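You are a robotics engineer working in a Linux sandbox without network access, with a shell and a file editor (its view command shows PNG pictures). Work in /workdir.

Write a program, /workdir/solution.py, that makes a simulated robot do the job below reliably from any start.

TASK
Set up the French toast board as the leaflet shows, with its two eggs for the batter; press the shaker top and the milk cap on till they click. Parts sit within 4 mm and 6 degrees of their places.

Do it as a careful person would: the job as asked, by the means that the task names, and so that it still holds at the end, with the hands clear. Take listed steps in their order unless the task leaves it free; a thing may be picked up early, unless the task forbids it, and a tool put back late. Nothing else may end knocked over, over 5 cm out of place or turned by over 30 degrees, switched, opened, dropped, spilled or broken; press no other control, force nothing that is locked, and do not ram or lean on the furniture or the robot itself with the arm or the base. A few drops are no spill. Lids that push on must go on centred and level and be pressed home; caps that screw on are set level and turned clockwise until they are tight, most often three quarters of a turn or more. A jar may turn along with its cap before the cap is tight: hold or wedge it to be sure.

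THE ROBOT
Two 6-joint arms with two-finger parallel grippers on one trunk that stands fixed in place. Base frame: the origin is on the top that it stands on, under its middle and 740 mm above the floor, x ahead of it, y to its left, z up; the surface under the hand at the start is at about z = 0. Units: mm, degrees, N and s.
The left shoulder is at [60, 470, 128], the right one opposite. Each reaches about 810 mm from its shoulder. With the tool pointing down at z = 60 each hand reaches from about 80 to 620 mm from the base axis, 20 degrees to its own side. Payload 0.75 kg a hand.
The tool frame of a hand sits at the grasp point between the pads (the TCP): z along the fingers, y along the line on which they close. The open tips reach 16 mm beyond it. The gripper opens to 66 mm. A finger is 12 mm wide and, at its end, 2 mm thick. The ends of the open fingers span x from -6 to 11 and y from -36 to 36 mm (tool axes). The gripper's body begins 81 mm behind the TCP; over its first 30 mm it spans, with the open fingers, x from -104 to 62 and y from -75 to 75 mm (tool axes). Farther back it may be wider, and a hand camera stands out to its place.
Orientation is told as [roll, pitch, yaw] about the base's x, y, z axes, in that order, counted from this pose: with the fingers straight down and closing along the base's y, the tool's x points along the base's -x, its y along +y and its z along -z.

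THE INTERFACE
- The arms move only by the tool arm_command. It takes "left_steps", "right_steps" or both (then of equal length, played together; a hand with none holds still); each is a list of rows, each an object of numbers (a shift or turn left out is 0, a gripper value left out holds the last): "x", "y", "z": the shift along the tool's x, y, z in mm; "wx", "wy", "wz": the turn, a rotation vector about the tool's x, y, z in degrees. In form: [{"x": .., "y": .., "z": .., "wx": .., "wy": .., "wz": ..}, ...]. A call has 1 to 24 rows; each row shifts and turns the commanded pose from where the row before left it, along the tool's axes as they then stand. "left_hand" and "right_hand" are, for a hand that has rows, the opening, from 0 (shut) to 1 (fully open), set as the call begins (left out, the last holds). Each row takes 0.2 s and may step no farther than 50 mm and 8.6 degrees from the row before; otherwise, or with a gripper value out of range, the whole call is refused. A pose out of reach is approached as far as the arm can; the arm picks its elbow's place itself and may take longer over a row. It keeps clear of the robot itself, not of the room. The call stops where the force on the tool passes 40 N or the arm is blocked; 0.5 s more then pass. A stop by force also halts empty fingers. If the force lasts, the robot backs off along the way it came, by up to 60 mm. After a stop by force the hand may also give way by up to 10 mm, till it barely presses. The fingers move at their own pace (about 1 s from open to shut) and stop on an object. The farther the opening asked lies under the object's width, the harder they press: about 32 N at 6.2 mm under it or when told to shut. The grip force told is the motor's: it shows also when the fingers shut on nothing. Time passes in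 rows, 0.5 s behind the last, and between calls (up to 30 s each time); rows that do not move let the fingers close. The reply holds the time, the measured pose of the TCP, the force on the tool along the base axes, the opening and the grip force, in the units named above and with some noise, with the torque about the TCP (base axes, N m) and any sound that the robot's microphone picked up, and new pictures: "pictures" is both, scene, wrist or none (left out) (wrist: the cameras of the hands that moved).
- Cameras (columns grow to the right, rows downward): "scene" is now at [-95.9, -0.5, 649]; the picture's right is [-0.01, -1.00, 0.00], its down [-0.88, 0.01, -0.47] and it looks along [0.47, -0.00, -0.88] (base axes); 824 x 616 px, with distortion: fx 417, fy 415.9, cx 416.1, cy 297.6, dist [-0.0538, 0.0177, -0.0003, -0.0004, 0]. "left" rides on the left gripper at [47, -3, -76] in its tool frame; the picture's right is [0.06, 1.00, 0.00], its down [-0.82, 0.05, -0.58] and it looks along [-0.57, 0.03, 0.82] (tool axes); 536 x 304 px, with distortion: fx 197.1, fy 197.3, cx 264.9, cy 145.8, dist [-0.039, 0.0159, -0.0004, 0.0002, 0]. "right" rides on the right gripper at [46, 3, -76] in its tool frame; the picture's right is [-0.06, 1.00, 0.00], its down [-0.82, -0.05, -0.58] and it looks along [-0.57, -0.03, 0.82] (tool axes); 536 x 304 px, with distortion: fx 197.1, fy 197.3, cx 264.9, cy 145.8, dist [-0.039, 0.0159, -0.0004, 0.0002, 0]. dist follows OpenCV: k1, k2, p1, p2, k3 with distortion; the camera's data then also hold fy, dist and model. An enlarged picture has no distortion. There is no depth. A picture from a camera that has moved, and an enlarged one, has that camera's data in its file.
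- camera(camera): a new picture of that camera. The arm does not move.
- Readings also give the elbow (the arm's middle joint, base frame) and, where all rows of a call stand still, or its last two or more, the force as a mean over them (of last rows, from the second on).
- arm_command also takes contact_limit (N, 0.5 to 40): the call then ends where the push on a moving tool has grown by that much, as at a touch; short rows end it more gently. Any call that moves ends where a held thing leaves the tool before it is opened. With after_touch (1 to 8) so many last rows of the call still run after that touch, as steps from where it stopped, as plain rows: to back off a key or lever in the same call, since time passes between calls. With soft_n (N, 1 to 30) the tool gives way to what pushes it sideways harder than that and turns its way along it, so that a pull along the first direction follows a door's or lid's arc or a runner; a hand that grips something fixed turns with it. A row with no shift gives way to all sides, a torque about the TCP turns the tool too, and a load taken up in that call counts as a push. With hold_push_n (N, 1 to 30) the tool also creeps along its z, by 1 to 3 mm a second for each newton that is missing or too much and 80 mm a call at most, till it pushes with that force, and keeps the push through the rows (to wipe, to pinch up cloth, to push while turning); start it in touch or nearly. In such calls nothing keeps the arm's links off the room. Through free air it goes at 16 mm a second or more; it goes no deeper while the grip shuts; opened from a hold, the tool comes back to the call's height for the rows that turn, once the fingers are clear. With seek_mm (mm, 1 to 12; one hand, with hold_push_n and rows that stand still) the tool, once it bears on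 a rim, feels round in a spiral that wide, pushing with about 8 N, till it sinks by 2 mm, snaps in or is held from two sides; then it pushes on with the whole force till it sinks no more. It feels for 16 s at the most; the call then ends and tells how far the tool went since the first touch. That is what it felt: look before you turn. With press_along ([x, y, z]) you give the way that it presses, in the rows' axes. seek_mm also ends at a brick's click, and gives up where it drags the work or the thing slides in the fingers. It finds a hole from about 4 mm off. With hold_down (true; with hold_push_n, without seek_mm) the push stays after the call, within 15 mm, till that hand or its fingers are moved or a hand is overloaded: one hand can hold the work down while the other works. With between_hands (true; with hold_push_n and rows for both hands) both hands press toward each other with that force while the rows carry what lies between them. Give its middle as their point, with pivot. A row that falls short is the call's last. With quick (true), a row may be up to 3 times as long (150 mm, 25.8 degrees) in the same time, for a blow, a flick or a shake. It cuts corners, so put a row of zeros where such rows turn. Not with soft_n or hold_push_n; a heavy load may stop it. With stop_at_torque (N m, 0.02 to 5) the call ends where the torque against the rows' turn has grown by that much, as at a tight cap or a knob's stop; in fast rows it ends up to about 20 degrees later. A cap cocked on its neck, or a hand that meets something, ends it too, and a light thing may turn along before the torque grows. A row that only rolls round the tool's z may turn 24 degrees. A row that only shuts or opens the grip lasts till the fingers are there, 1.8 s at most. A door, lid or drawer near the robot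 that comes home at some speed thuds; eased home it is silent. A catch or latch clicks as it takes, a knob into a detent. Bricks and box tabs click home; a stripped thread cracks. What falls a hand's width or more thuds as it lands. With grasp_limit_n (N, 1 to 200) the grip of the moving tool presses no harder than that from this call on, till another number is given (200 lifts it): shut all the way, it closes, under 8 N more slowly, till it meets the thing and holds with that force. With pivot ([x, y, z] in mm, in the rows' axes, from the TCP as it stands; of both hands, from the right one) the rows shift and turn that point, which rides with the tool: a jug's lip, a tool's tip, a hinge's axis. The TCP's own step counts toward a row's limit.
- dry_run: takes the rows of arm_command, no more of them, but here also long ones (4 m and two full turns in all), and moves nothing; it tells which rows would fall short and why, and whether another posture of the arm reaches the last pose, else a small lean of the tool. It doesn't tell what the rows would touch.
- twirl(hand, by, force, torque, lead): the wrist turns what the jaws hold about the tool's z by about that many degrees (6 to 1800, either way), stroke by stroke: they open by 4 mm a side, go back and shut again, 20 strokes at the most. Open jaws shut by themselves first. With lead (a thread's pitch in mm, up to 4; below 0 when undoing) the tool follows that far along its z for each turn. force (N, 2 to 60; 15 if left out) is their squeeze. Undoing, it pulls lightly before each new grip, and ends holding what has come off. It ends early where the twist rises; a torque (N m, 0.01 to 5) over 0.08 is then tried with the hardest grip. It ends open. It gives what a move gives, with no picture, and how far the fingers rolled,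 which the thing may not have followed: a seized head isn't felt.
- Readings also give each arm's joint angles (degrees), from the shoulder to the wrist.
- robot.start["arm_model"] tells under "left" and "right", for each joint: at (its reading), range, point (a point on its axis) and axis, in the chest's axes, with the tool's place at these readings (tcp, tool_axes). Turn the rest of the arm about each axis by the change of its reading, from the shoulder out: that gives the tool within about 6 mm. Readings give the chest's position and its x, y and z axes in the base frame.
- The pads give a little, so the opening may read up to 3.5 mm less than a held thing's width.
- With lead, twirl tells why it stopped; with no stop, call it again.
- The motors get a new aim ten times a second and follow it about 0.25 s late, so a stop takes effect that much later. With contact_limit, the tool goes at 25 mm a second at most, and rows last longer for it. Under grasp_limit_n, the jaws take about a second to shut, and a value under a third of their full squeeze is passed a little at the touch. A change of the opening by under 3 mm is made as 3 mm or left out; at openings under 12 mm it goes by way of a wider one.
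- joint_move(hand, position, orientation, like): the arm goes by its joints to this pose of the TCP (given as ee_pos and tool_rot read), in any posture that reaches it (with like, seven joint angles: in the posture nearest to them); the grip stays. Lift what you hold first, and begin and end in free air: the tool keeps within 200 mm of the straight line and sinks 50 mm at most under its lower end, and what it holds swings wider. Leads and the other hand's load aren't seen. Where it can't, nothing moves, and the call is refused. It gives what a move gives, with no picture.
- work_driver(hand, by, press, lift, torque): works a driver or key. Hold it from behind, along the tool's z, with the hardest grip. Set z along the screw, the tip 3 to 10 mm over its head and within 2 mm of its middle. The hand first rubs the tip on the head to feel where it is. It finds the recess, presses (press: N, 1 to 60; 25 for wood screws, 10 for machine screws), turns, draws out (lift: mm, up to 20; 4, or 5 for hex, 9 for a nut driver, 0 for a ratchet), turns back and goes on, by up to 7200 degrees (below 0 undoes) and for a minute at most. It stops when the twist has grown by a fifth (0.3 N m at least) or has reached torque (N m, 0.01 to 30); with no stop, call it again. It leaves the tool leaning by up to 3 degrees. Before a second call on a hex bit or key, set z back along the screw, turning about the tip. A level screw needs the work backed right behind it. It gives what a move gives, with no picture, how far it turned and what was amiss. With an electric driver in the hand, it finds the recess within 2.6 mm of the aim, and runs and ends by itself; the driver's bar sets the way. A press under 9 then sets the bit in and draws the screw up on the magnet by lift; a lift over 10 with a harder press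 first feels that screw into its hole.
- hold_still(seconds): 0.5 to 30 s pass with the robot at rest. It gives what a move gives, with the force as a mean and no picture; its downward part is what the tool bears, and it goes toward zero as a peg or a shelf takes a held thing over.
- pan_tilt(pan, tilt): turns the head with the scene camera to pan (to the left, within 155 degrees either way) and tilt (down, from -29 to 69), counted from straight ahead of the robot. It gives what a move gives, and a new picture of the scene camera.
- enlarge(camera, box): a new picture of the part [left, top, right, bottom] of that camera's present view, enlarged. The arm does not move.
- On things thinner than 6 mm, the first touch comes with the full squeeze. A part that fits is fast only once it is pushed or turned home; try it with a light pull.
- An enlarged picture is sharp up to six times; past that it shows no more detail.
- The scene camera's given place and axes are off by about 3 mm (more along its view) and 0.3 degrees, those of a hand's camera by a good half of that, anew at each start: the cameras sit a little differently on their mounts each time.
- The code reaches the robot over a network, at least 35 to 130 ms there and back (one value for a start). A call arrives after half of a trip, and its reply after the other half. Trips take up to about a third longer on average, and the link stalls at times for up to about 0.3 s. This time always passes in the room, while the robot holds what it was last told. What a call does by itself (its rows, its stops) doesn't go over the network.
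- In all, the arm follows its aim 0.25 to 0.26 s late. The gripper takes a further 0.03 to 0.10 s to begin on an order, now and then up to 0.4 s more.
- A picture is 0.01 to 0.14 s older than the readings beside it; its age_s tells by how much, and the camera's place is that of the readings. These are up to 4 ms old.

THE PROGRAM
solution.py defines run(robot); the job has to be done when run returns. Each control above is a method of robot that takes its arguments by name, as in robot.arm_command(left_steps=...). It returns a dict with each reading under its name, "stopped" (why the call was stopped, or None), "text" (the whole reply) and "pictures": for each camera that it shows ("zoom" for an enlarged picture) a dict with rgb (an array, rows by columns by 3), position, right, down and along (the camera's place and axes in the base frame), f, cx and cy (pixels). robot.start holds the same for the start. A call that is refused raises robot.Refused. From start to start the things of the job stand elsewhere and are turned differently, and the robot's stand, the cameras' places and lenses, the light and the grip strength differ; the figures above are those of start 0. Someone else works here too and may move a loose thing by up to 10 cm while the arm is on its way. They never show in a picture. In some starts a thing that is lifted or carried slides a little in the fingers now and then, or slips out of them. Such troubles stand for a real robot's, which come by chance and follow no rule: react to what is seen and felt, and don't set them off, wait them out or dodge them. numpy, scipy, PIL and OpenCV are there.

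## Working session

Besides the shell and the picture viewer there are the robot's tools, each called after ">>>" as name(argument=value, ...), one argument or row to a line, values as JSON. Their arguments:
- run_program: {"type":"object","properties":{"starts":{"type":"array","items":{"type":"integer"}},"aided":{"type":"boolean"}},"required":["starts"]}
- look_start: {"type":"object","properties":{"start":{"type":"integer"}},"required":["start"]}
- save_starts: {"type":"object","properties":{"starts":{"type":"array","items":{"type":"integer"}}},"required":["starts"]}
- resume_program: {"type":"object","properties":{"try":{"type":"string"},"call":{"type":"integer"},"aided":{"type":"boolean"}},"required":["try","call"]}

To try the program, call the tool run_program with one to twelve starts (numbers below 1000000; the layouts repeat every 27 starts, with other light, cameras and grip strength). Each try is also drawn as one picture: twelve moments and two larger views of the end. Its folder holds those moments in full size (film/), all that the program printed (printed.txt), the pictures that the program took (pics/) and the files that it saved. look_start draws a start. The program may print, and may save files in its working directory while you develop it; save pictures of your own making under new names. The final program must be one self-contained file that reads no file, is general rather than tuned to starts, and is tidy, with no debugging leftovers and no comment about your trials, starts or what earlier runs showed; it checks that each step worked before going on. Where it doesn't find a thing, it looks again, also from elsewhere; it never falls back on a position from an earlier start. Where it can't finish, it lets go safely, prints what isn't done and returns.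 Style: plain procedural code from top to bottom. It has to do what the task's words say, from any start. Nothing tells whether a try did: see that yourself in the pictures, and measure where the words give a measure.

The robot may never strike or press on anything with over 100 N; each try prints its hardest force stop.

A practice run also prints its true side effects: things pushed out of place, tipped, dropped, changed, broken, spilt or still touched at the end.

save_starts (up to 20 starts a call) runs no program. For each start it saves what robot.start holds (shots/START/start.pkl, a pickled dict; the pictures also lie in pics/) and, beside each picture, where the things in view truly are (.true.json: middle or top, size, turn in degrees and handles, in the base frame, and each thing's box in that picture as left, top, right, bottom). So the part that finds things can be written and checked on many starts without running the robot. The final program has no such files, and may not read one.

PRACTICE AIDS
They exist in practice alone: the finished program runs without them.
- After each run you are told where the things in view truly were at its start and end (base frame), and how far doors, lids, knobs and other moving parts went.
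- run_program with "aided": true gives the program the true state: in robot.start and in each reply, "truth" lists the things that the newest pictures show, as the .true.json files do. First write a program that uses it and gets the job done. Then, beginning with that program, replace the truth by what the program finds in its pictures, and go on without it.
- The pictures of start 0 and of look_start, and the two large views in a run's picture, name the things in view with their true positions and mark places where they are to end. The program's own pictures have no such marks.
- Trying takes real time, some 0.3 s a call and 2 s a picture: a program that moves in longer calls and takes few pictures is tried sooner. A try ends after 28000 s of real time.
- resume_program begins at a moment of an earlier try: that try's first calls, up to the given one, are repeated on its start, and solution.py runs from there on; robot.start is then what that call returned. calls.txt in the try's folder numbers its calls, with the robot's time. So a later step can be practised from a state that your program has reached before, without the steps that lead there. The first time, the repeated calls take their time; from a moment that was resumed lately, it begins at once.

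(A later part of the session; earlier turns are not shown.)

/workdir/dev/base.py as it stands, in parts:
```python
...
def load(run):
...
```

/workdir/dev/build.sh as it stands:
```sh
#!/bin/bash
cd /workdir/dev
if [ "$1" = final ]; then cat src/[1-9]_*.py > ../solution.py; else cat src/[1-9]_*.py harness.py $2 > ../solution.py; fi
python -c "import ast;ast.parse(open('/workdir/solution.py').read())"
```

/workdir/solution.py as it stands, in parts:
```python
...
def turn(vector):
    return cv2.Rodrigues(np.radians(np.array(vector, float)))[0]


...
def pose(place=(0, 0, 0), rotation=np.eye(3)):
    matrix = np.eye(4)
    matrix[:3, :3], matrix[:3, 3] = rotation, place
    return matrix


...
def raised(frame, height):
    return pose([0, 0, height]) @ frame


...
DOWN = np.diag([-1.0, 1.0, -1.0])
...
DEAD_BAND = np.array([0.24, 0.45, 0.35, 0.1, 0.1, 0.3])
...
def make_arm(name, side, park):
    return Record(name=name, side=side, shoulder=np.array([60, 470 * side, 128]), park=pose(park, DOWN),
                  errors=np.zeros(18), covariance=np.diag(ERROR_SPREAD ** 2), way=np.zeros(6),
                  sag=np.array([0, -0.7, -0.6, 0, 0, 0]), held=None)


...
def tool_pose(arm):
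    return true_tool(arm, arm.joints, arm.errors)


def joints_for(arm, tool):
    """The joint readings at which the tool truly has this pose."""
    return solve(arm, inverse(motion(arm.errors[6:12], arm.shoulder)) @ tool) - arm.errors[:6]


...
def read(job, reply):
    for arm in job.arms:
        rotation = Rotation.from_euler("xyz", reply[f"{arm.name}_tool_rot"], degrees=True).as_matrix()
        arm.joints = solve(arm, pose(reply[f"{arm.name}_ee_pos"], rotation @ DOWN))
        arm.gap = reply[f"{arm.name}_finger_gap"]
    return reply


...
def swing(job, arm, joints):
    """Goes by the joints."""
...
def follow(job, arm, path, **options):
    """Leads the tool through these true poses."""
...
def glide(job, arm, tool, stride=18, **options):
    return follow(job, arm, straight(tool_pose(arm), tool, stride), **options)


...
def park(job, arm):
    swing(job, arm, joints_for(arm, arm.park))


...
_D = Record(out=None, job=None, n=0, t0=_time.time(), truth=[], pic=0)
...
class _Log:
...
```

```bash
cd /workdir; cat dev/testfind.py dev/base.py dev/vis.py dev/testplan.py; ls shots/0 shots/0/pics; cat shots/0/pics/*scene.true.json | python -c "import json,sys; d=json.load(sys.stdin); [print(x) for x in (d if isinstance(d,list) else d.items())]" | cut -c1-400
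```

```text
import sys,pickle,json,glob,time
sys.path.insert(0,'/workdir/dev')
from parts1 import true_pose
import vis
exec(open('/workdir/dev/src/1_geometry.py').read()+open('/workdir/dev/src/2_shapes.py').read()+open('/workdir/dev/src/3_vision.py').read())
np.set_printoptions(linewidth=200, suppress=True, precision=2)
LYING=turn([0,90,0])
K={ # shape,key,colour box,rests,period,step
'station board':(BOARD,(0,0,30),[(-.08,.3),(-.5,.15),(-.6,.5)],[(np.eye(3),0)],360,3,8),
'egg tray':(TRAY,(0,-130,4),[(-.4,-.1),(.15,.5),(-.6,.6)],[(np.eye(3),0)],180,3,8),
'milk and spice tray':(TRAY,(0,-130,4),[(-.4,-.1),(.15,.5),(-.6,.6)],[(np.eye(3),0)],180,3,8),
'dipping tub':(TUB,(0,0,35),[(-9,-.6),(-9,-.3),(-9,9)],[(np.eye(3),4)],180,10,4),
'vanilla bottle':(VANILLA,(0,0,83),[(.7,9),(-9,9),(-9,9)],[(np.eye(3),4)],180,20,3),
'milk bottle cap':(CAP,(0,0,10),[(-9,-.55),(.55,9),(-9,9)],[(np.eye(3),2)],360,360,3),
'square cinnamon shaker':(SHAKER,(0,0,72),[(.2,.7),(-.8,0),(-1.5,-.2)],[(np.eye(3),4)],90,15,3),
'small milk bottle':(MILK,(0,0,90),[(-.25,.03),(.08,.35),(-.25,9)],[(np.eye(3),4)],180,15,3),
'white egg':(EGG,(0,0,32),[(-.25,.03),(.08,.35),(-.25,9)],[(np.eye(3),4)],360,360,3),
'beating fork':(FORK,(0,0,45),[(-.4,.2),(-.1,.5),(-9,-.5)],[(LYING,18)],360,4,3),
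'shaker top':(TOP,(0,0,15),[(-.3,.05),(.08,.4),(-.9,.7)],[(np.eye(3),2)],360,360,2),
}
def guesses(view,k,known):
    form,key,colour,rests,period,ystep,step=k
    tone=np.log(view.image-10)-view.table; tone=np.dstack([tone[...,0]-tone[...,1],tone[...,2]-tone[...,1],tone[...,1]])
    lo,hi=np.array(colour).T; mask=cv2.dilate(((tone>lo)&(tone<hi)).all(2).astype(np.float32),np.ones((3,3)))
    grid=np.array(list(product(range(40,580,step),range(-600,600,step),[0])),float)
    grain=cv2.GaussianBlur(view.grain,(0,0),step*view.f/750/2.5); out=[]
    for R,lift in rests:
        spots=grid+[0,0,lift+(R@key)[2]]; px=project(view,spots)
        spots=spots[in_picture(view,px)]; px=project(view,spots).round().astype(int); spots=spots[mask[px[:,1],px[:,0]]>0]
        spots=spots[~hidden(spots,view.frame[:3,3],known)]
        cells=spots[:,:2]//(step*40)@[1000,1]
        for c in np.unique(cells):
            m=spots[cells==c]; mid=m.mean(0); best=None
            for yaw in range(0,period,ystep):
                T=pose(mid,turn([0,0,yaw])@R)@pose(-np.array(key))
                P,n=edge_points(view,[(form,T)],spacing=max(2,step*view.f/400))
                if len(P)<10: continue
                s=alignment(grain,project(view,P+(m-mid)[:,None]),n).sum(1)/(len(P)+5); j=s.argmax()
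                if best is None or s[j]>best[0]: best=(s[j],pose(m[j]-mid)@T)
            if best: out.append(best)
    return sorted(out,key=lambda g:-g[0])
for s in eval(sys.argv[1]):
    st=pickle.load(open(f'/workdir/shots/{s}/start.pkl','rb')); tr=json.load(open(glob.glob(f'/workdir/shots/{s}/pics/*scene.true.json')[0]))
    tr=tr if isinstance(tr,list) else tr['things']
    p=dict(st['pictures']['scene']); Km=np.array([[p['f'],0,p['cx']],[0,p['fy'],p['cy']],[0,0,1]]); K2=Km.copy(); K2[1,1]=p['f']
    p['rgb']=cv2.undistort(p['rgb'],Km,np.array(p['dist']),None,K2); v=make_view(p,np.eye(4))
    G=np.array(list(product(range(100,500,10),range(-500,500,10),[0])),float); v.table=np.median(sample(np.log(v.image-10),project(v,G)),0)
    known=[]; line=[]; t0=time.time()
    for name,k in K.items():
        ts=[true_pose(t) for t in tr if t['name']==name or ('tray' in name and 'tray' in t['name'])]
        for rep in range(2 if name in('dipping tub','white egg') else 1):
            g=guesses(v,k,known); rank=None
            for i,(sc,T) in enumerate(g[:8]):
                if min([np.linalg.norm(T[:2,3]-U[:2,3]) for U in ts]+[99])<16: rank=i; break
            wrong=[sc for sc,T in g if min([np.linalg.norm(T[:2,3]-U[:2,3]) for U in ts]+[99])>30]
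            line.append(f"{name.split()[-1][:4]}:{rank}/{g[rank][0] if rank is not None else 0:.2f}/{wrong[0] if wrong else 0:.2f}".replace('0.','.'))
            if rank is not None:
                known.append((k[0],raised(g[rank][1],8) if 0 else g[rank][1]))
    print(s,*line,round(time.time()-t0),flush=True)
import numpy as np, pickle, cv2
from scipy.spatial.transform import Rotation as Rot
np.set_printoptions(linewidth=200, suppress=True, precision=2)
DOWN = np.diag([-1.0, 1.0, -1.0])
SIDE = {"left": 1, "right": -1}
def turn(v): return Rot.from_rotvec(np.radians(np.asarray(v,float))).as_matrix()
def rotvec(R): return np.degrees(Rot.from_matrix(R).as_rotvec())
def pose(p=(0,0,0), R=np.eye(3)):
    T=np.eye(4); T[:3,:3]=R; T[:3,3]=p; return T
def inv(T): return pose(-T[:3,:3].T@T[:3,3], T[:3,:3].T)
def apply(T,P): return np.asarray(P,float)@T[:3,:3].T+T[:3,3]
def rpy2R(o): return Rot.from_euler('xyz',o,degrees=True).as_matrix()@DOWN
def R2rpy(R): return Rot.from_matrix(R@DOWN).as_euler('xyz',degrees=True)
def read_pose(r,h): return pose(r[h+'_ee_pos'], rpy2R(r[h+'_tool_rot']))
def joints(r,h): return np.array(r[h+'_joint angles'])[[0,1,3,4,5,6]]
def slant(az,tilt,roll=0): return turn([0,0,az])@turn([0,-tilt,0])@DOWN@turn([0,0,roll])
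def fk(h,q,all=False):
    s=SIDE[h]
    T=pose([60,470*s,128],turn([0,0,-s*q[0]])); L=[T]
    T=T@pose(R=turn([0,q[1],0])); L.append(T)
    T=T@pose([59.55,0,300],turn([0,q[2],0])); L.append(T)
    T=T@pose([0,0,300],turn([0,0,-s*q[3]])); L.append(T)
    T=T@pose(R=turn([0,q[4],0])); L.append(T)
    T=T@pose(R=turn([0,0,-s*q[5]]))@pose([0,0,199.7]); L.append(T)
    return L if all else T
class Log:
    def __init__(s,robot,name='log.pkl'):
        s._r=robot; s.start=robot.start; s.Refused=robot.Refused; s._f=open(name,'wb'); s._n=0
        s._put('start',{},robot.start)
    def _put(s,name,kw,r):
        q=dict(r); q['pictures']={c:{k:v for k,v in p.items() if k!='rgb'} for c,p in r['pictures'].items()}
        pickle.dump((s._n,name,kw,q),s._f); s._f.flush()
    def __getattr__(s,name):
        def call(**kw):
            s._n+=1
            r=getattr(s._r,name)(**kw); s._put(name,kw,r); return r
        return call
def load(run):
    import glob,os
    from PIL import Image
    out=[]
    f=open(glob.glob(run+'/**/log.pkl',recursive=True)[0],'rb')
    while True:
        try: out.append(pickle.load(f))
        except EOFError: break
    files=sorted(glob.glob(run+'/pics/*.png'),key=lambda f:int(os.path.basename(f).split('_')[0]))
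    for n,name,kw,r in out:
        for c,p in r['pictures'].items():
            f=next(f for f in files if f.endswith('_'+c+'.png')); files.remove(f); p['file']=f
    return out
def rgb(p):
    from PIL import Image
    if 'rgb' not in p: p['rgb']=np.array(Image.open(p['file']).convert('RGB'))
    return p['rgb']
LIMITS = np.array([[-175, 175], [-104, 70], [2, 178], [-175, 175], [-105, 126], [-175, 175]], float)
def ik(h,T):
    s=SIDE[h]
    w=T[:3,3]-199.7*T[:3,2]-[60,470*s,128]
    r=np.hypot(w[0],w[1]); d=np.linalg.norm(w)
    if d>605: return None
    az=np.degrees(np.arctan2(w[1],w[0]))
    bend=np.degrees(np.arccos(np.clip((d*d-305.85**2-300**2)/(2*305.85*300),-1,1)))
    up=np.degrees(np.arctan2(r,w[2])-np.arctan2(300*np.sin(np.radians(bend)),305.85+300*np.cos(np.radians(bend))))
    q1=up-11.23; q2=bend+11.23
    R=(turn([0,0,az])@turn([0,q1+q2,0])).T@T[:3,:3]
    a,b,c=Rot.from_matrix(R).as_euler('ZYZ',degrees=True)
    return np.array([-s*az,q1,q2,-s*a,b,-s*c])
from base import *
from rect import truth, tpose
from scipy.spatial import ConvexHull
import os
GAMMA=float(os.environ.get('GAMMA',1))
def unit(v): return v/np.maximum(np.linalg.norm(v,axis=-1,keepdims=True),1e-9)
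def ring(a,z,b=None,at=(0,0),n=72):
    t=np.arange(n)*2*np.pi/n
    return np.stack([at[0]+a*np.cos(t),at[1]+(b or a)*np.sin(t),z+0*t],1)
def rectangle(a,b,z,at=(0,0),r=0.0):
    t=np.linspace(0,np.pi/2,7 if r else 1)
    c=np.stack([a-r+r*np.cos(t),b-r+r*np.sin(t)],1)
    xy=np.vstack([c,(c*[-1,1])[::-1],-c,(c*[1,-1])[::-1]])+at
    return np.column_stack([xy,np.full(len(xy),float(z))])
def lathe(*profile,at=(0,0)): return np.vstack([ring(r,z,at=at) for r,z in profile])
def planes(P):
    eq=ConvexHull(P).equations
    return eq[np.unique(np.round(eq*[5,5,5,0]),axis=0,return_index=True)[1]] if len(eq)>200 else eq
def shape(round=(),lines=(),blocks=()):
    return dict(round=list(round),lines=list(lines),planes=[planes(P) for P in list(round)+list(blocks)],
                balls=[(P.mean(0),np.linalg.norm(P-P.mean(0),axis=1).max()) for P in list(round)+list(blocks)])
def make_view(p):
    R=np.array([p['right'],p['down'],p['along']]).T
    img=cv2.GaussianBlur((rgb(p).astype(np.float32)+25)**GAMMA,(0,0),0.8)
    return dict(T=pose(p['position'],Rot.from_matrix(R).as_matrix()),rgb=rgb(p),img=img,f=np.array([p['f'],p.get('fy',p['f'])]),c=np.array([p['cx'],p['cy']]),
                dist=np.array(p.get('dist',np.zeros(5))),size=np.array(img.shape[1::-1]))
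def project(v,P):
    Q=(np.asarray(P,float)-v['T'][:3,3])@v['T'][:3,:3]
    xy=np.clip(Q[...,:2]/np.maximum(Q[...,2:],1e-3),-3,3)
    k1,k2,p1,p2,_=v['dist']; r2=(xy**2).sum(-1,keepdims=True)
    xy=xy*(1+k1*r2+k2*r2*r2+2*(xy@[p2,p1])[...,None])+r2*[p2,p1]
    return xy*v['f']+v['c']
def inside(v,uv,m=3): return ((uv>m)&(uv<v['size']-1-m)).all(-1)
def hidden(P,eye,bodies,skin=0.5):
    out=np.zeros(len(P),bool)
    for sh,T in bodies:
        Ti=inv(T); Q=apply(Ti,P); e=apply(Ti,eye); d=unit(Q-e)
        for eq,(c,r) in zip(sh['planes'],sh['balls']):
            near=np.flatnonzero((np.linalg.norm(np.cross(c-e,d),axis=1)<r)&~out)
            a=Q[near]@eq[:,:3].T+eq[:,3]+skin; b=eq[:,:3]@e+eq[:,3]+skin
            t=a/np.where(np.abs(a-b)<1e-9,1e-9,a-b)
            lo=np.where(a>b,t,0).max(1,initial=0); hi=np.where(a<=b,t,1).min(1,initial=1)
            out[near]=lo<hi
    return out
def edge_points(v,bodies,others=(),step=5):
    eye=v['T'][:3,3]; A=[];B=[];I=[]
    for k,(sh,T) in enumerate(bodies):
        loops=[apply(T,l) for l in sh['lines']]
        for P in sh['round']:
            P=apply(T,P); ax=unit(P.mean(0)-eye); u=unit(np.cross(ax,[0.3,0.5,0.8])); 
            xy=(P-eye)@np.array([u,np.cross(ax,u)]).T/np.maximum((P-eye)@ax,1)[:,None]
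            loops.append(P[cv2.convexHull((xy*1000).astype(np.float32),returnPoints=False)[:,0]])
        for j,l in enumerate(loops):
            A.append(l);B.append(np.roll(l,-1,0));I.append(np.full(len(l),k*100+j))
    A,B,I=np.vstack(A),np.vstack(B),np.concatenate(I)
    n=np.ceil(np.linalg.norm(B-A,axis=1)/2+1e-6).astype(int); k=np.repeat(np.arange(len(A)),n)
    D=(B-A)[k]/n[k,None]; P=A[k]+D*(np.arange(len(k))-np.repeat(np.cumsum(n)-n,n))[:,None]; I=I[k]
    a,b=project(v,P),project(v,P+D)
    length=np.linalg.norm(b-a,axis=1)*(inside(v,a,0)|inside(v,b,0))*((P-eye)@v['T'][:3,2]>20)
    run=np.cumsum(length); s=np.arange(step/2,run[-1],step); k=np.searchsorted(run,s)
    P=P[k]+D[k]*(1-(run[k]-s)/length[k])[:,None]; t=unit(b-a)[k]; I=I[k]
    keep=inside(v,project(v,P))&~hidden(P,eye,list(bodies)+list(others))
    return P[keep],t[keep,::-1]*[1,-1],I[keep]
def sample(img,uv):
    m=uv.reshape(-1,uv.shape[-2],2).astype(np.float32)
    return cv2.remap(img,m,None,cv2.INTER_LINEAR,borderMode=cv2.BORDER_REPLICATE).reshape(uv.shape[:-1]+img.shape[2:])
def edge_offsets(v,uv,n,reach):
    s=np.arange(-reach-1.5,reach+1.6,0.5); t=n[:,::-1]*[1,-1]
    grid=uv[:,None,None]+s[None,None,:,None]*n[:,None,None]+np.arange(-2,3)[None,:,None,None]*t[:,None,None]
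    prof=sample(v['img'],grid).mean(1)
    prof/=prof.mean(1,keepdims=True)*GAMMA
    g=np.linalg.norm(prof[:,2:]-prof[:,:-2],axis=2); s=s[2:-2]
    a,b,c=g[:,:-2],g[:,1:-1],g[:,2:]
    worth=(b>=a)*(b>c)*np.sqrt(b)*np.exp(-0.5*(s/reach*1.5)**2)
    k=worth.argmax(1); i=np.arange(len(k)); a,b,c=a[i,k],b[i,k],c[i,k]
    return s[k]+0.25*(a-c)/np.minimum(a-2*b+c,-1e-9), b*(worth[i,k]>0)
def edge_field(v,blur):
    if 'field' not in v:
        g=(cv2.Sobel(v['img'],-1,1,0)+1j*cv2.Sobel(v['img'],-1,0,1))/8/v['img']/GAMMA
        z=(g*g).sum(2)/((np.abs(g)**2).sum(2)+0.04**2)
        v['field']=np.dstack([z.real,z.imag]).astype(np.float32)
    return cv2.GaussianBlur(v['field'],(0,0),blur)
def motion(d,pivot):
    R=turn(d[3:]); return pose(pivot-R@pivot+d[:3],R)
def jacobian(v,P,pivot):
    uv=project(v,P)
    return uv,np.stack([(project(v,apply(motion(d,pivot),P))-uv)*100 for d in np.eye(6)/100],-1)
def moved(X,bodies): return [(sh,X@T) for sh,T in bodies]
def search(v,bodies,others,pivot,L,seed=0):
    """L: 6xk, prior = L @ N(0,I)."""
    P,n,_=edge_points(v,bodies,others)
    if len(P)<10: return np.zeros(L.shape[1])
    k=np.linspace(0,len(P)-1,min(len(P),200)).astype(int); P,n=P[k],n[k]
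    n2=np.stack([n[:,0]**2-n[:,1]**2,2*n[:,0]*n[:,1]],1)
    uv,J=jacobian(v,P,pivot); J=J@L
    spread=np.sqrt((J**2).sum(2).mean())
    w,V=np.linalg.eigh(np.einsum('nai,naj->ij',J,J)/len(P))
    rng=np.random.default_rng(seed); Z=rng.normal(size=(6000,L.shape[1]))*1.3; Z[0]=0
    blur=max(spread/5,1.0)
    while True:
        F=edge_field(v,blur)
        for rep in range(3):
            score=(sample(F,uv+np.einsum('nai,mi->mna',J,Z))*n2).sum(2).mean(1)*np.exp(-0.01*(Z**2).sum(1))
            best=Z[np.argsort(-score)[:60]]
            Z=np.vstack([best,np.repeat(best,20,0)+(rng.normal(size=(1200,len(w)))*np.minimum(0.5*blur/np.sqrt(np.abs(w)+1e-9),0.4))@V.T])
        if blur<=1.5: return best[0]
        blur/=1.7
def fit(v,bodies,others,pivot,L,coarse=True):
    z=search(v,bodies,others,pivot,L) if coarse else np.zeros(L.shape[1])
    for reach in (6,4,3,2,2):
        X=motion(L@z,pivot)
        P,n,I=edge_points(v,moved(X,bodies),others)
        if len(P)<10: return None
        uv,J=jacobian(v,P,apply(X,pivot)); J=np.einsum('na,nai->ni',n,J)@L
        r,g=edge_offsets(v,uv,n,reach); w0=g**2/(g**2+0.04**2)
        dz=np.zeros(len(z))
        for it in range(4):
            w=w0/(1+((r-J@dz)/(reach/4))**2)**2*0.25
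            H=J.T@(J*w[:,None])+np.eye(len(z))
            dz=np.linalg.solve(H,J.T@(w*r)-z)
        z=z+dz
    res=r-J@dz; good=(np.abs(res)<1)&(g>0.025)
    return dict(X=motion(L@z,pivot),z=z,d=L@z,cov=L@np.linalg.inv(H)@L.T,share=good.mean(),count=good.sum(),P=P,n=n,I=I,res=res,g=g,good=good,uv=uv+n*r[:,None])
def draw(v,bodies,others=(),f=None,scale=1):
    im=cv2.resize(v['rgb'],None,fx=scale,fy=scale,interpolation=cv2.INTER_CUBIC)
    P,n,I=edge_points(v,bodies,others,step=6)
    if len(P):
        r,g=edge_offsets(v,project(v,P),n,2)
        for (u,w),ok in zip((project(v,P)+0.5)*scale-0.5,(np.abs(r)<1)&(g>0.025)): cv2.circle(im,(int(u*16),int(w*16)),14,(0,255,255) if ok else (255,0,255),-1,cv2.LINE_AA,4)
    return im
def save(ims,out='/workdir/dev/a.png',cols=3,w=None):
    from PIL import Image
    if w: ims=[cv2.resize(i,(w,int(i.shape[0]*w/i.shape[1])),interpolation=cv2.INTER_AREA) for i in ims]
    h=max(i.shape[0] for i in ims); w=max(i.shape[1] for i in ims); rows=(len(ims)+cols-1)//cols
    W=np.zeros((rows*h,min(cols,len(ims))*w,3),np.uint8)
    for k,i in enumerate(ims): W[k//cols*h:k//cols*h+i.shape[0],k%cols*w:k%cols*w+i.shape[1]]=i
    Image.fromarray(W).save(out)
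import sys,pickle,json,glob,time
sys.path.insert(0,'/workdir/dev')
from parts1 import true_pose
exec(''.join(open(f).read() for f in sorted(glob.glob('/workdir/dev/src/[1-7]_*.py'))))
np.set_printoptions(linewidth=200, suppress=True, precision=2)
NAMES={'station board':'board','egg tray':'tray','milk and spice tray':'tray','dipping tub':'tub','vanilla bottle':'vanilla','milk bottle cap':'cap','square cinnamon shaker':'shaker','small milk bottle':'milk','white egg':'egg','beating fork':'fork','shaker top':'top'}
def layout(s):
    tr=json.load(open(glob.glob(f'/workdir/shots/{s}/pics/*scene.true.json')[0])); tr=tr if isinstance(tr,list) else tr['things']
    job=Record(arms=[make_arm('left',1,[200,560,260]),make_arm('right',-1,[250,-480,300])])
    job.things=[Record(name=NAMES[t['name']],kind=KINDS[NAMES[t['name']]],pose=true_pose(t)) for t in tr if t['name'] in NAMES]
    for a in job.arms: a.joints=joints_for(a,a.park); a.gap=66
    return job
if __name__=='__main__':
  for s in eval(sys.argv[1]):
    job=layout(s); B=job.things[0].pose; by=lambda n:[t for t in job.things if t.name==n]; t0=time.time()
    steps=[]
    for n,ats in (('tub',OVALS),('egg',EGG_HOLES)):
        ps=[B@pose([*a,16]) for a in ats]; th=by(n)
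        if sum(((t.pose-p)[:2,3]**2).sum() for t,p in zip(th,ps))>sum(((t.pose-p)[:2,3]**2).sum() for t,p in zip(th[::-1],ps)): th=th[::-1]
        steps+=list(zip(th,ps))
    for n,a,z in (('milk',MILK_HOLE,16),('cap',MILK_HOLE,117),('shaker',SQUARE_HOLE,16),('top',SQUARE_HOLE,85),('vanilla',VANILLA_HOLE,16),('fork',TUBE,30)): steps.append((by(n)[0],B@pose([*a,z])))
    line=[]
    for t,p in steps:
        for rep in range(3):
            pl=plan_move(job,t,Record(pose=p))
            if pl is None: line.append(t.name[:4]+':NONE'); break
            line.append(f"{t.name[:4]}:{pl.arm.name[0]}{tilt(-(t.pose@pl.grip)[:3,2]):.0f}/{pl.cost:.0f}"); t.pose=pl.goal
            if not t.kind.period or pl.yaw%t.kind.period==0: break
        t.pose=p
    print(s,round(heading(B)),*line,round(time.time()-t0),flush=True)
shots/0:
pics
start.pkl

shots/0/pics:
000_left.json
000_left.png
000_left.true.json
000_right.json
000_right.png
000_right.true.json
000_scene.json
000_scene.png
000_scene.true.json
('time_s', 0.0)
('things', [{'name': 'station board', 'centre': [298.0, 48.0, 36.0], 'size': [400.0, 220.0, 72.0], 'yaw': -172.0, 'tilt': 0, 'foot_top_z': [0.0, 72.0], 'box': [317, 173, 470, 388]}, {'name': 'dipping tub', 'centre': [453.0, 385.0, 42.0], 'size': [163.0, 109.0, 77.0], 'yaw': -74.0, 'tilt': 0, 'foot_top_z': [4.0, 81.0], 'box': [155, 158, 247, 221]}, {'name': 'dipping tub', 'centre': [478.0, -365.0, 
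```

```bash
cd /workdir; rm -f dev/a.png; python - <<'E'
import cv2,numpy as np
r='runs/012_start9/'
a=[cv2.imread(r+f) for f in ('o0008_fit.jpg','o0015_fit.jpg','o0018_fit.jpg','o0208_fit.jpg')]
a=[cv2.resize(i,(700,520)) for i in a]
cv2.imwrite('dev/a.png',np.vstack([np.hstack(a[:2]),np.hstack(a[2:])]))
E
```

```text
(no output)
```

View /workdir/dev/a.png

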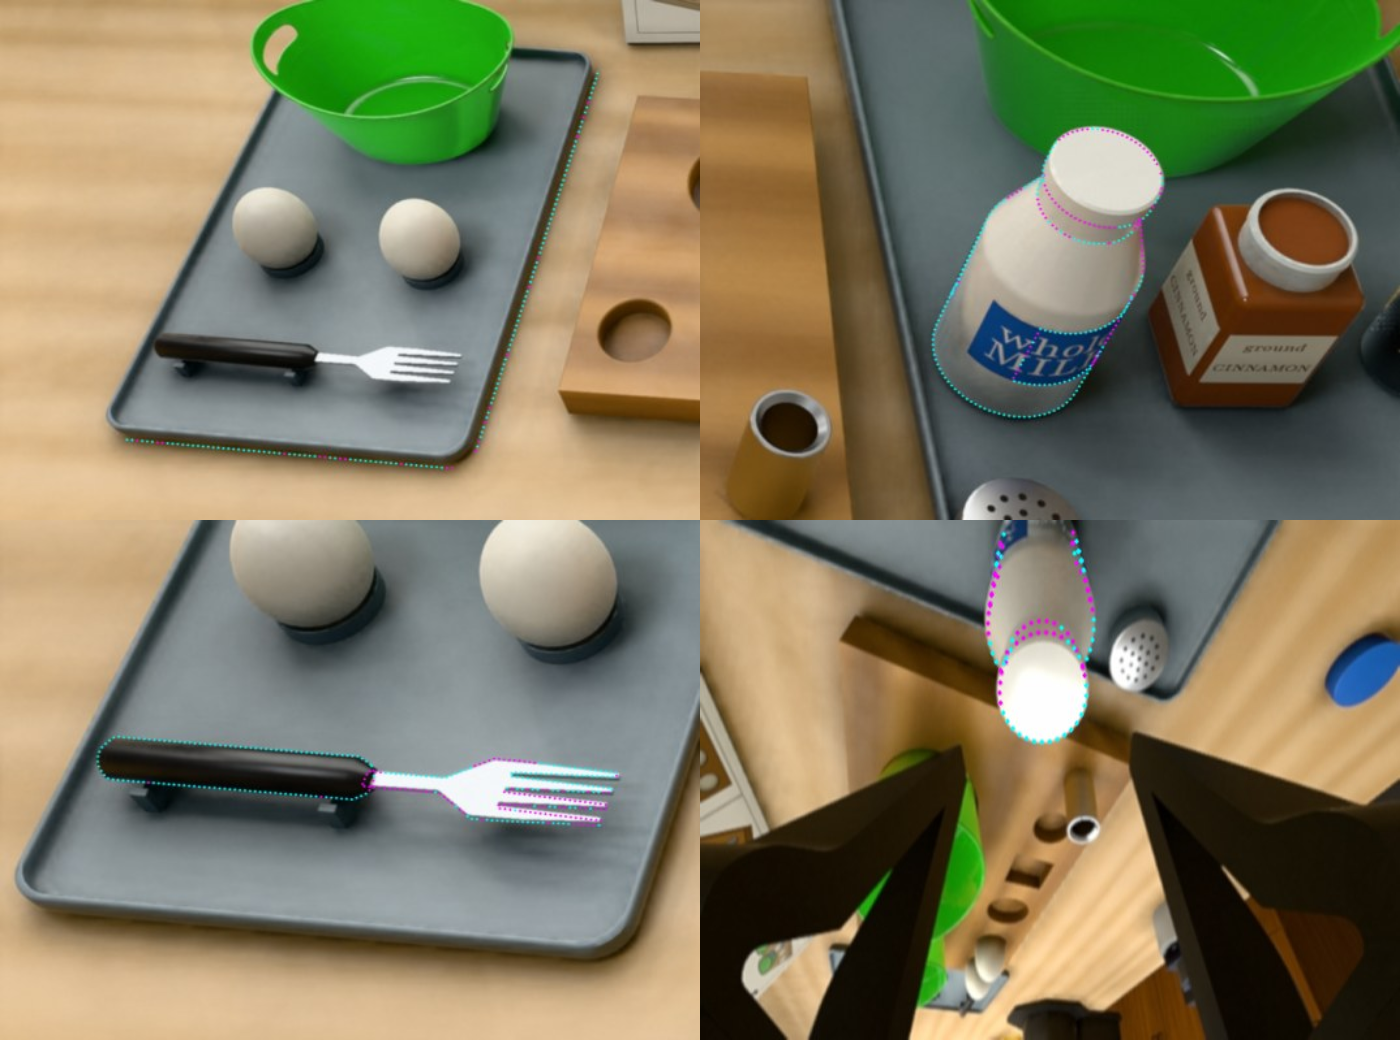

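```bash
cd /workdir; cat > dev/x_servo.py <<'E'

P=Record(t=0.02,g=1,s=1,rows=1)
def aim_for(arm, joints, before):
    arm.way = np.where(np.abs(joints - before) > P.t, np.sign(joints - before), arm.way)
    return joints + arm.sag + P.s*DEAD_BAND * arm.way
def arrive(job, arm, aim, reply):
    read(job, reply)
    arm.aim = aim; arm.sag = arm.sag + P.g*(aim - arm.joints - P.s*DEAD_BAND * arm.way - arm.sag)
    return reply
def run(robot):
    _D.out=open('debug.txt','w'); robot=_Log(robot)
    job = Record(robot=robot, level=np.eye(4), arms=[make_arm("left", 1, [200, 560, 260]), make_arm("right", -1, [250, -480, 300])])
    read(job, robot.start)
    for arm in job.arms: park(job, arm)
    V=[(0.02,1,1,1),(0.1,1,1,1),(0.1,0.6,1,1),(0.02,0.6,1,1),(0.02,1,0,1),(0.05,1,0.6,1),(0.05,0.6,0.6,1),(0.02,1,1,3),(0.02,0.5,0.75,2)]
    res={v:[] for v in V}
    for arm in job.arms:
        for x,y,sl in ((300,100,10),(380,-60,35),(200,150,20)):
            y*=arm.side; out=np.degrees(np.arctan2(y-arm.shoulder[1],x-60))
            T=pose([x,y,170],turn([0,0,out])@turn([0,-sl,0])@DOWN@turn([0,0,-40]))
            P.t,P.g,P.s,P.rows=V[0]
            swing(job,arm,joints_for(arm,raised(T,40)))
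            for v in V:
                P.t,P.g,P.s,P.rows=V[0]
                glide(job,arm,raised(T,60)); glide(job,arm,raised(T,30),8)
                P.t,P.g,P.s,P.rows=v
                for k in range(10):
                    h=(tool_pose(arm)-T)[2,3]
                    follow(job,arm,[raised(T,h-3*(i+1)/P.rows) for i in range(P.rows)])
                    if k>=2: res[v].append([*(tool_pose(arm)-T)[:2,3],(tool_pose(arm)-T)[2,3]-h+3])
        P.t,P.g,P.s,P.rows=V[0]; park(job,arm)
    for v in V:
        a=np.array(res[v]); l=np.linalg.norm(a[:,:2],axis=1)
        print(v,'lat rms %.2f p90 %.2f max %.2f'%(np.sqrt((l**2).mean()),np.percentile(l,90),l.max()),'z mean %.2f sd %.2f'%(a[:,2].mean(),a[:,2].std()))
E
dev/build.sh dev x_servo.py; tail -3 solution.py
```

```text
    for v in V:
        a=np.array(res[v]); l=np.linalg.norm(a[:,:2],axis=1)
        print(v,'lat rms %.2f p90 %.2f max %.2f'%(np.sqrt((l**2).mean()),np.percentile(l,90),l.max()),'z mean %.2f sd %.2f'%(a[:,2].mean(),a[:,2].std()))
```

>>> run_program(
  starts=[9,3],
  aided=true,
)

```text
start 9: the program ran to its end; ended at 634 s after 658 calls; force stops 0; side effects: none; picture: runs/013_start9/film.png
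truly, at the start (base frame, mm): station board middle [342.0, -10.0, 36.0], turned -94.0 degrees; dipping tub middle [466.0, 332.0, 42.0], turned -95.0 degrees; dipping tub middle [447.0, -345.0, 42.0], turned -90.0 degrees; white egg middle [358.0, 387.0, 32.0], turned -95.0 degrees; white egg middle [350.0, 298.0, 32.0], turned -95.0 degrees; small milk bottle middle [329.0, -276.0, 59.0], turned -90.0 degrees; square cinnamon shaker middle [329.0, -350.0, 44.0], turned -90.0 degrees; vanilla bottle middle [328.0, -418.0, 49.0], turned -90.0 degrees; beating fork middle [275.0, 349.0, 18.0], turned 175.0 degrees; milk bottle cap middle [76.0, -302.0, 6.0], turned 109.0 degrees; shaker top middle [253.0, -262.0, 12.0], turned -129.0 degrees; french toast board leaflet middle [637.0, -6.0, 133.0], turned -89.0 degrees; milk and spice tray middle [359.0, -345.0, 6.0], turned -90.0 degrees; egg tray middle [379.0, 340.0, 8.0], turned -95.0 degrees
truly, at the end (base frame, mm): station board middle [342.0, -10.0, 36.0], turned -94.0 degrees; dipping tub middle [466.0, 332.0, 42.0], turned -95.0 degrees; dipping tub middle [447.0, -345.0, 42.0], turned -90.0 degrees; white egg middle [358.0, 387.0, 32.0], turned -95.0 degrees; white egg middle [350.0, 298.0, 32.0], turned -95.0 degrees; small milk bottle middle [329.0, -276.0, 59.0], turned -90.0 degrees; square cinnamon shaker middle [329.0, -350.0, 44.0], turned -90.0 degrees; vanilla bottle middle [328.0, -418.0, 49.0], turned -90.0 degrees; beating fork middle [275.0, 349.0, 18.0], turned 175.0 degrees; milk bottle cap middle [76.0, -302.0, 6.0], turned 109.0 degrees; shaker top middle [253.0, -262.0, 12.0], turned -129.0 degrees; yellow napkin middle [136.0, 749.0, 24.0], its own corners [[103.0, 779.0, 1.0],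 [124.0, 631.0, 5.0], [165.0, 775.0, 59.0], [144.0, 873.0, -11.0]], 22% lying open; milk and spice tray middle [359.0, -345.0, 6.0], turned -90.0 degrees; egg tray middle [379.0, 340.0, 8.0], turned -95.0 degrees
(0.02, 1, 1, 1) lat rms 0.96 p90 1.44 max 1.96 z mean 0.23 sd 1.49
(0.1, 1, 1, 1) lat rms 1.00 p90 1.43 max 1.76 z mean 0.33 sd 1.38
(0.1, 0.6, 1, 1) lat rms 0.91 p90 1.43 max 1.79 z mean 0.43 sd 1.20
(0.02, 0.6, 1, 1) lat rms 0.90 p90 1.30 max 2.61 z mean 0.17 sd 1.36
(0.02, 1, 0, 1) lat rms 0.69 p90 1.18 max 1.68 z mean 0.40 sd 1.61
(0.05, 1, 0.6, 1) lat rms 0.85 p90 1.23 max 2.00 z mean 0.14 sd 1.34
(0.05, 0.6, 0.6, 1) lat rms 0.87 p90 1.36 max 1.76 z mean 0.71 sd 1.33
(0.02, 1, 1, 3) lat rms 1.14 p90 1.59 max 3.18 z mean 0.09 sd 1.67
(0.02, 0.5, 0.75, 2) lat rms 0.73 p90 1.15 max 1.57 z mean 0.71 sd 1.45

start 3: the program ran to its end; ended at 651 s after 658 calls; force stops 0; side effects: none; picture: runs/013_start3/film.png
truly, at the start (base frame, mm): station board middle [321.0, -10.0, 36.0], turned -91.0 degrees; dipping tub middle [474.0, 370.0, 42.0], turned -90.0 degrees; dipping tub middle [515.0, -424.0, 42.0], turned -111.0 degrees; white egg middle [361.0, 415.0, 32.0], turned -90.0 degrees; white egg middle [361.0, 325.0, 32.0], turned -90.0 degrees; small milk bottle middle [429.0, -319.0, 59.0], turned -111.0 degrees; square cinnamon shaker middle [403.0, -388.0, 44.0], turned -111.0 degrees; vanilla bottle middle [379.0, -452.0, 49.0], turned -111.0 degrees; beating fork middle [282.0, 370.0, 18.0], turned 180.0 degrees; milk bottle cap middle [173.0, -302.0, 6.0], turned 72.0 degrees; shaker top middle [90.0, -289.0, 8.0], turned 42.0 degrees; french toast board leaflet middle [630.0, 5.0, 133.0], turned -92.0 degrees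; milk and spice tray middle [433.0, -393.0, 6.0], turned -111.0 degrees; egg tray middle [386.0, 370.0, 8.0], turned -90.0 degrees
truly, at the end (base frame, mm): station board middle [321.0, -10.0, 36.0], turned -91.0 degrees; dipping tub middle [474.0, 370.0, 42.0], turned -90.0 degrees; dipping tub middle [515.0, -424.0, 42.0], turned -111.0 degrees; white egg middle [361.0, 415.0, 32.0], turned -90.0 degrees; white egg middle [361.0, 325.0, 32.0], turned -90.0 degrees; small milk bottle middle [429.0, -319.0, 59.0], turned -111.0 degrees; square cinnamon shaker middle [403.0, -388.0, 44.0], turned -111.0 degrees; vanilla bottle middle [379.0, -452.0, 49.0], turned -111.0 degrees; beating fork middle [282.0, 370.0, 18.0], turned 180.0 degrees; milk bottle cap middle [173.0, -302.0, 6.0], turned 72.0 degrees; shaker top middle [90.0, -289.0, 8.0], turned 42.0 degrees; yellow napkin middle [136.0, 749.0, 24.0], its own corners [[103.0, 779.0, 1.0], [124.0, 631.0, 5.0], [165.0, 775.0, 59.0], [144.0, 873.0, -11.0]], 22% lying open; milk and spice tray middle [433.0, -393.0, 6.0], turned -111.0 degrees; egg tray middle [386.0, 370.0, 8.0], turned -90.0 degrees
(0.02, 1, 1, 1) lat rms 0.97 p90 1.46 max 2.19 z mean 0.23 sd 1.56
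(0.1, 1, 1, 1) lat rms 1.19 p90 1.95 max 2.70 z mean 0.23 sd 1.36
(0.1, 0.6, 1, 1) lat rms 0.86 p90 1.24 max 2.19 z mean 0.52 sd 1.05
(0.02, 0.6, 1, 1) lat rms 0.85 p90 1.20 max 2.25 z mean 0.43 sd 1.22
(0.02, 1, 0, 1) lat rms 0.99 p90 1.42 max 2.48 z mean 0.92 sd 1.22
(0.05, 1, 0.6, 1) lat rms 0.96 p90 1.59 max 2.38 z mean 0.66 sd 1.55
(0.05, 0.6, 0.6, 1) lat rms 0.77 p90 1.16 max 2.06 z mean 0.44 sd 1.02
(0.02, 1, 1, 3) lat rms 0.89 p90 1.33 max 1.92 z mean 0.31 sd 1.47
(0.02, 0.5, 0.75, 2) lat rms 0.78 p90 1.20 max 1.80 z mean 0.75 sd 1.02
```

```bash
cd /workdir; python - <<'E'
import json,glob
known={'station board','egg tray','milk and spice tray','dipping tub','vanilla bottle','milk bottle cap','square cinnamon shaker','small milk bottle','white egg','beating fork','shaker top'}
for s in range(27):
    seen={}
    for f in glob.glob(f'shots/{s}/pics/*.true.json'):
        for t in json.load(open(f))['things']: seen[t['name']]=t
    o=[f"{n.split()[-1]}{[int(x) for x in t.get('centre',[0,0,0])[:2]]}{t.get('yaw','') if 'leaf' in n else ''}" for n,t in seen.items() if n not in known]
    print(s,*o, 'lids',[[int(x) for x in seen[n]['centre']] for n in('milk bottle cap','shaker top') if n in seen], 'trays',[[int(x) for x in seen[n]['centre'][:2]]+[int(seen[n]['yaw'])] for n in('egg tray','milk and spice tray') if n in seen])
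E
cat dev/diag.py; cd dev; python diag.py "[(16,'top',SQUARE_HOLE,85),(19,'top',SQUARE_HOLE,85),(20,'egg',EGG_HOLES[0],16),(20,'fork',TUBE,30)]"
```

```text
0 leaflet[630, -10]-90.0 lids [[284, -321, 10], [108, -337, 8]] trays [[369, 362, -74], [390, -374, -84]]
1 leaflet[630, -10]-90.0 lids [[270, -403, 10], [114, -316, 8]] trays [[380, 350, -79], [365, -345, -90]]
2 leaflet[631, -81]-88.0 lids [[116, -321, 6], [280, -440, 12]] trays [[369, 307, -92], [373, -433, -95]]
3 leaflet[630, 5]-92.0 lids [[173, -302, 6], [90, -289, 8]] trays [[386, 370, -90], [433, -393, -111]]
4 leaflet[630, 90]-90.0 lids [[142, -165, 6], [113, -253, 8]] trays [[368, 452, -98], [416, -264, -96]]
5 leaflet[631, -16]-91.0 lids [[171, -360, 6], [73, -334, 8]] trays [[379, 371, -106], [402, -379, -92]]
6 leaflet[631, 35]-91.0 lids [[85, -249, 6], [163, -247, 8]] trays [[356, 410, -99], [389, -335, -85]]
7 leaflet[628, -2]-88.0 lids [[268, -345, 10], [157, -293, 8]] trays [[383, 350, -87], [372, -373, -92]]
8 leaflet[634, -71]-88.0 lids [[109, -331, 6], [255, -452, 12]] trays [[391, 310, -89], [370, -424, -96]]
9 leaflet[637, -6]-89.0 lids [[76, -302, 6], [253, -262, 12]] trays [[379, 340, -95], [359, -345, -90]]
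10 leaflet[637, 29]-91.0 lids [[140, -243, 6], [279, -268, 12]] trays [[382, 418, -87], [383, -325, -86]]
11 leaflet[580, -10]-90.0 lids [[93, -296, 6], [229, -380, 12]] trays [[340, 367, -92], [330, -373, -96]]
12 leaflet[632, 81]-89.0 lids [[91, -309, 6], [119, -224, 8]] trays [[344, 420, -98], [396, -315, -84]]
13 leaflet[634, 75]-90.0 lids [[251, -214, 10], [181, -324, 8]] trays [[346, 457, -91], [390, -281, -84]]
14 leaflet[633, -22]-90.0 lids [[87, -289, 6], [284, -397, 12]] trays [[366, 357, -83], [379, -366, -87]]
15 leaflet[630, -60]-90.0 lids [[186, -327, 6], [287, -339, 12]] trays [[370, 325, -81], [381, -402, -93]]
16 leaflet[636, 105]-90.0 lids [[110, -278, 6], [240, -171, 12]] trays [[354, 466, -99], [365, -245, -90]]
17 leaflet[630, -10]-90.0 lids [[170, -282, 6], [258, -307, 12]] trays [[392, 341, -91], [365, -345, -90]]
18 leaflet[585, 79]-88.0 lids [[134, -314, 6], [91, -187, 8]] trays [[329, 473, -86], [355, -281, -84]]
19 leaflet[580, 90]-90.0 lids [[205, -267, 10], [89, -162, 8]] trays [[337, 449, -99], [318, -258, -88]]
20 leaflet[630, -60]-90.0 lids [[173, -332, 6], [79, -336, 8]] trays [[385, 301, -89], [406, -419, -98]]
21 leaflet[629, 10]-91.0 lids [[139, -302, 6], [256, -313, 12]] trays [[366, 374, -96], [365, -345, -90]]
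22 leaflet[630, -10]-90.0 lids [[126, -301, 6], [253, -381, 12]] trays [[387, 362, -85], [375, -351, -87]]
23 leaflet[630, -10]-90.0 lids [[113, -291, 6], [289, -379, 12]] trays [[373, 366, -101], [383, -366, -94]]
24 leaflet[630, 40]-90.0 lids [[195, -247, 6], [150, -326, 8]] trays [[385, 401, -93], [441, -314, -87]]
25 leaflet[630, 40]-90.0 lids [[121, -180, 6], [194, -343, 8]] trays [[384, 404, -90], [421, -331, -104]]
26 leaflet[629, 18]-93.0 lids [[176, -294, 6], [283, -264, 12]] trays [[361, 416, -91], [383, -330, -95]]
from testplan import *
import testplan as tp
def why(arm,tool,cloud,maps):
    out=[]
    for T in (tool,raised(tool,60)):
        q=joints_for(arm,T)
        if not within_limits(q): return 'lim%d%s'%(np.flatnonzero((q<=LIMITS[:,0])|(q>=LIMITS[:,1]))[0],'h' if T is not tool else '')
        upper,fore,_=links(arm,q)
        for n,P in (('fing',apply(T,cloud)-[0,0,.5]),('body',apply(T,BODY_WIRE)-[0,0,5.5]),('upper',apply(upper,LINK_WIRES[0])),('fore',apply(fore,LINK_WIRES[1]))):
            if (height_at(maps[0],P)>=P[:,2]).any(): return n+('h' if T is not tool else '')
    return 'ok'
from collections import Counter
for s,name,at,z in eval(sys.argv[1]):
    job=layout(s); t=[t for t in job.things if t.name==name][0]; seat=job.things[0].pose@pose([*at,z]); maps=obstacles(job,t); cloud=hand_wire(min(66,t.kind.width+20))
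    print(s,name,t.pose[:3,3],seat[:3,3])
    for arm in job.arms:
        print('  ',arm.name,'pick',dict(Counter(why(arm,t.pose@g,cloud,maps) for g in t.kind.grips)))
        print('  ',arm.name,'place',dict(Counter(why(arm,seat@g,cloud,maps) for g in t.kind.grips)))
        ok=[g for g in t.kind.grips if why(arm,t.pose@g,cloud,maps)=='ok']
        print('    way_in',sum(way_in(arm,t.pose@g,cloud,obstacles(job)) is not None for g in ok[:10]),'of',len(ok[:10]))
16 top [ 240. -171.    4.] [318.56   4.34  85.  ]
   left pick {'lim1': 198, 'fing': 38, 'lim5': 2, 'lim4': 2}
   left place {'ok': 150, 'lim2h': 18, 'lim2': 26, 'lim1': 39, 'lim5': 5, 'lim4': 2}
    way_in 0 of 0
   right pick {'fing': 220, 'lim5': 14, 'lim4': 2, 'lim3': 4}
   right place {'ok': 146, 'lim2h': 13, 'lim1': 42, 'lim2': 29, 'lim5': 5, 'lim4': 2, 'body': 3}
    way_in 0 of 0
19 top [  89. -162.    0.] [207.  25.  85.]
   left pick {'lim1': 172, 'body': 38, 'ok': 7, 'fore': 14, 'fing': 2, 'lim5': 3, 'lim4': 4}
   left place {'ok': 152, 'lim4': 15, 'lim2h': 1, 'lim1': 21, 'lim5': 8, 'lim4h': 9, 'lim5h': 1, 'body': 31, 'fore': 2}
    way_in 5 of 7
   right pick {'ok': 146, 'body': 64, 'fing': 4, 'lim5': 16, 'upperh': 4, 'lim4': 2, 'lim3': 3, 'lim2': 1}
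   right place {'ok': 132, 'lim2h': 15, 'lim1': 36, 'lim2': 14, 'lim5': 6, 'fore': 4, 'body': 31, 'lim4': 2}
    way_in 10 of 10
20 egg [360. 346.   4.] [ 145. -161.   16.]
   left pick {'ok': 133, 'fing': 76, 'lim5': 14, 'body': 14, 'lim4': 3}
   left place {'lim1': 174, 'lim1h': 2, 'body': 22, 'ok': 19, 'lim2h': 5, 'lim5': 2, 'lim5h': 1, 'lim4': 4, 'fore': 11}
    way_in 10 of 10
   right pick {'lim1': 240}
   right place {'ok': 180, 'body': 29, 'lim5': 16, 'upperh': 11, 'lim3': 4}
    way_in 0 of 0
20 fork [279.46 387.99  18.5 ] [ 482.2 -161.    30. ]
   left pick {'ok': 7, 'body': 2, 'lim5': 6, 'fing': 63, 'lim4': 24, 'lim1': 42}
   left place {'lim1': 137, 'ok': 4, 'lim2h': 1, 'lim5': 1, 'lim5h': 1}
    way_in 7 of 7
   right pick {'lim1': 144}
   right place {'lim1': 58, 'lim2h': 2, 'ok': 65, 'lim4': 4, 'lim4h': 4, 'body': 9, 'fing': 2}
    way_in 0 of 0
```

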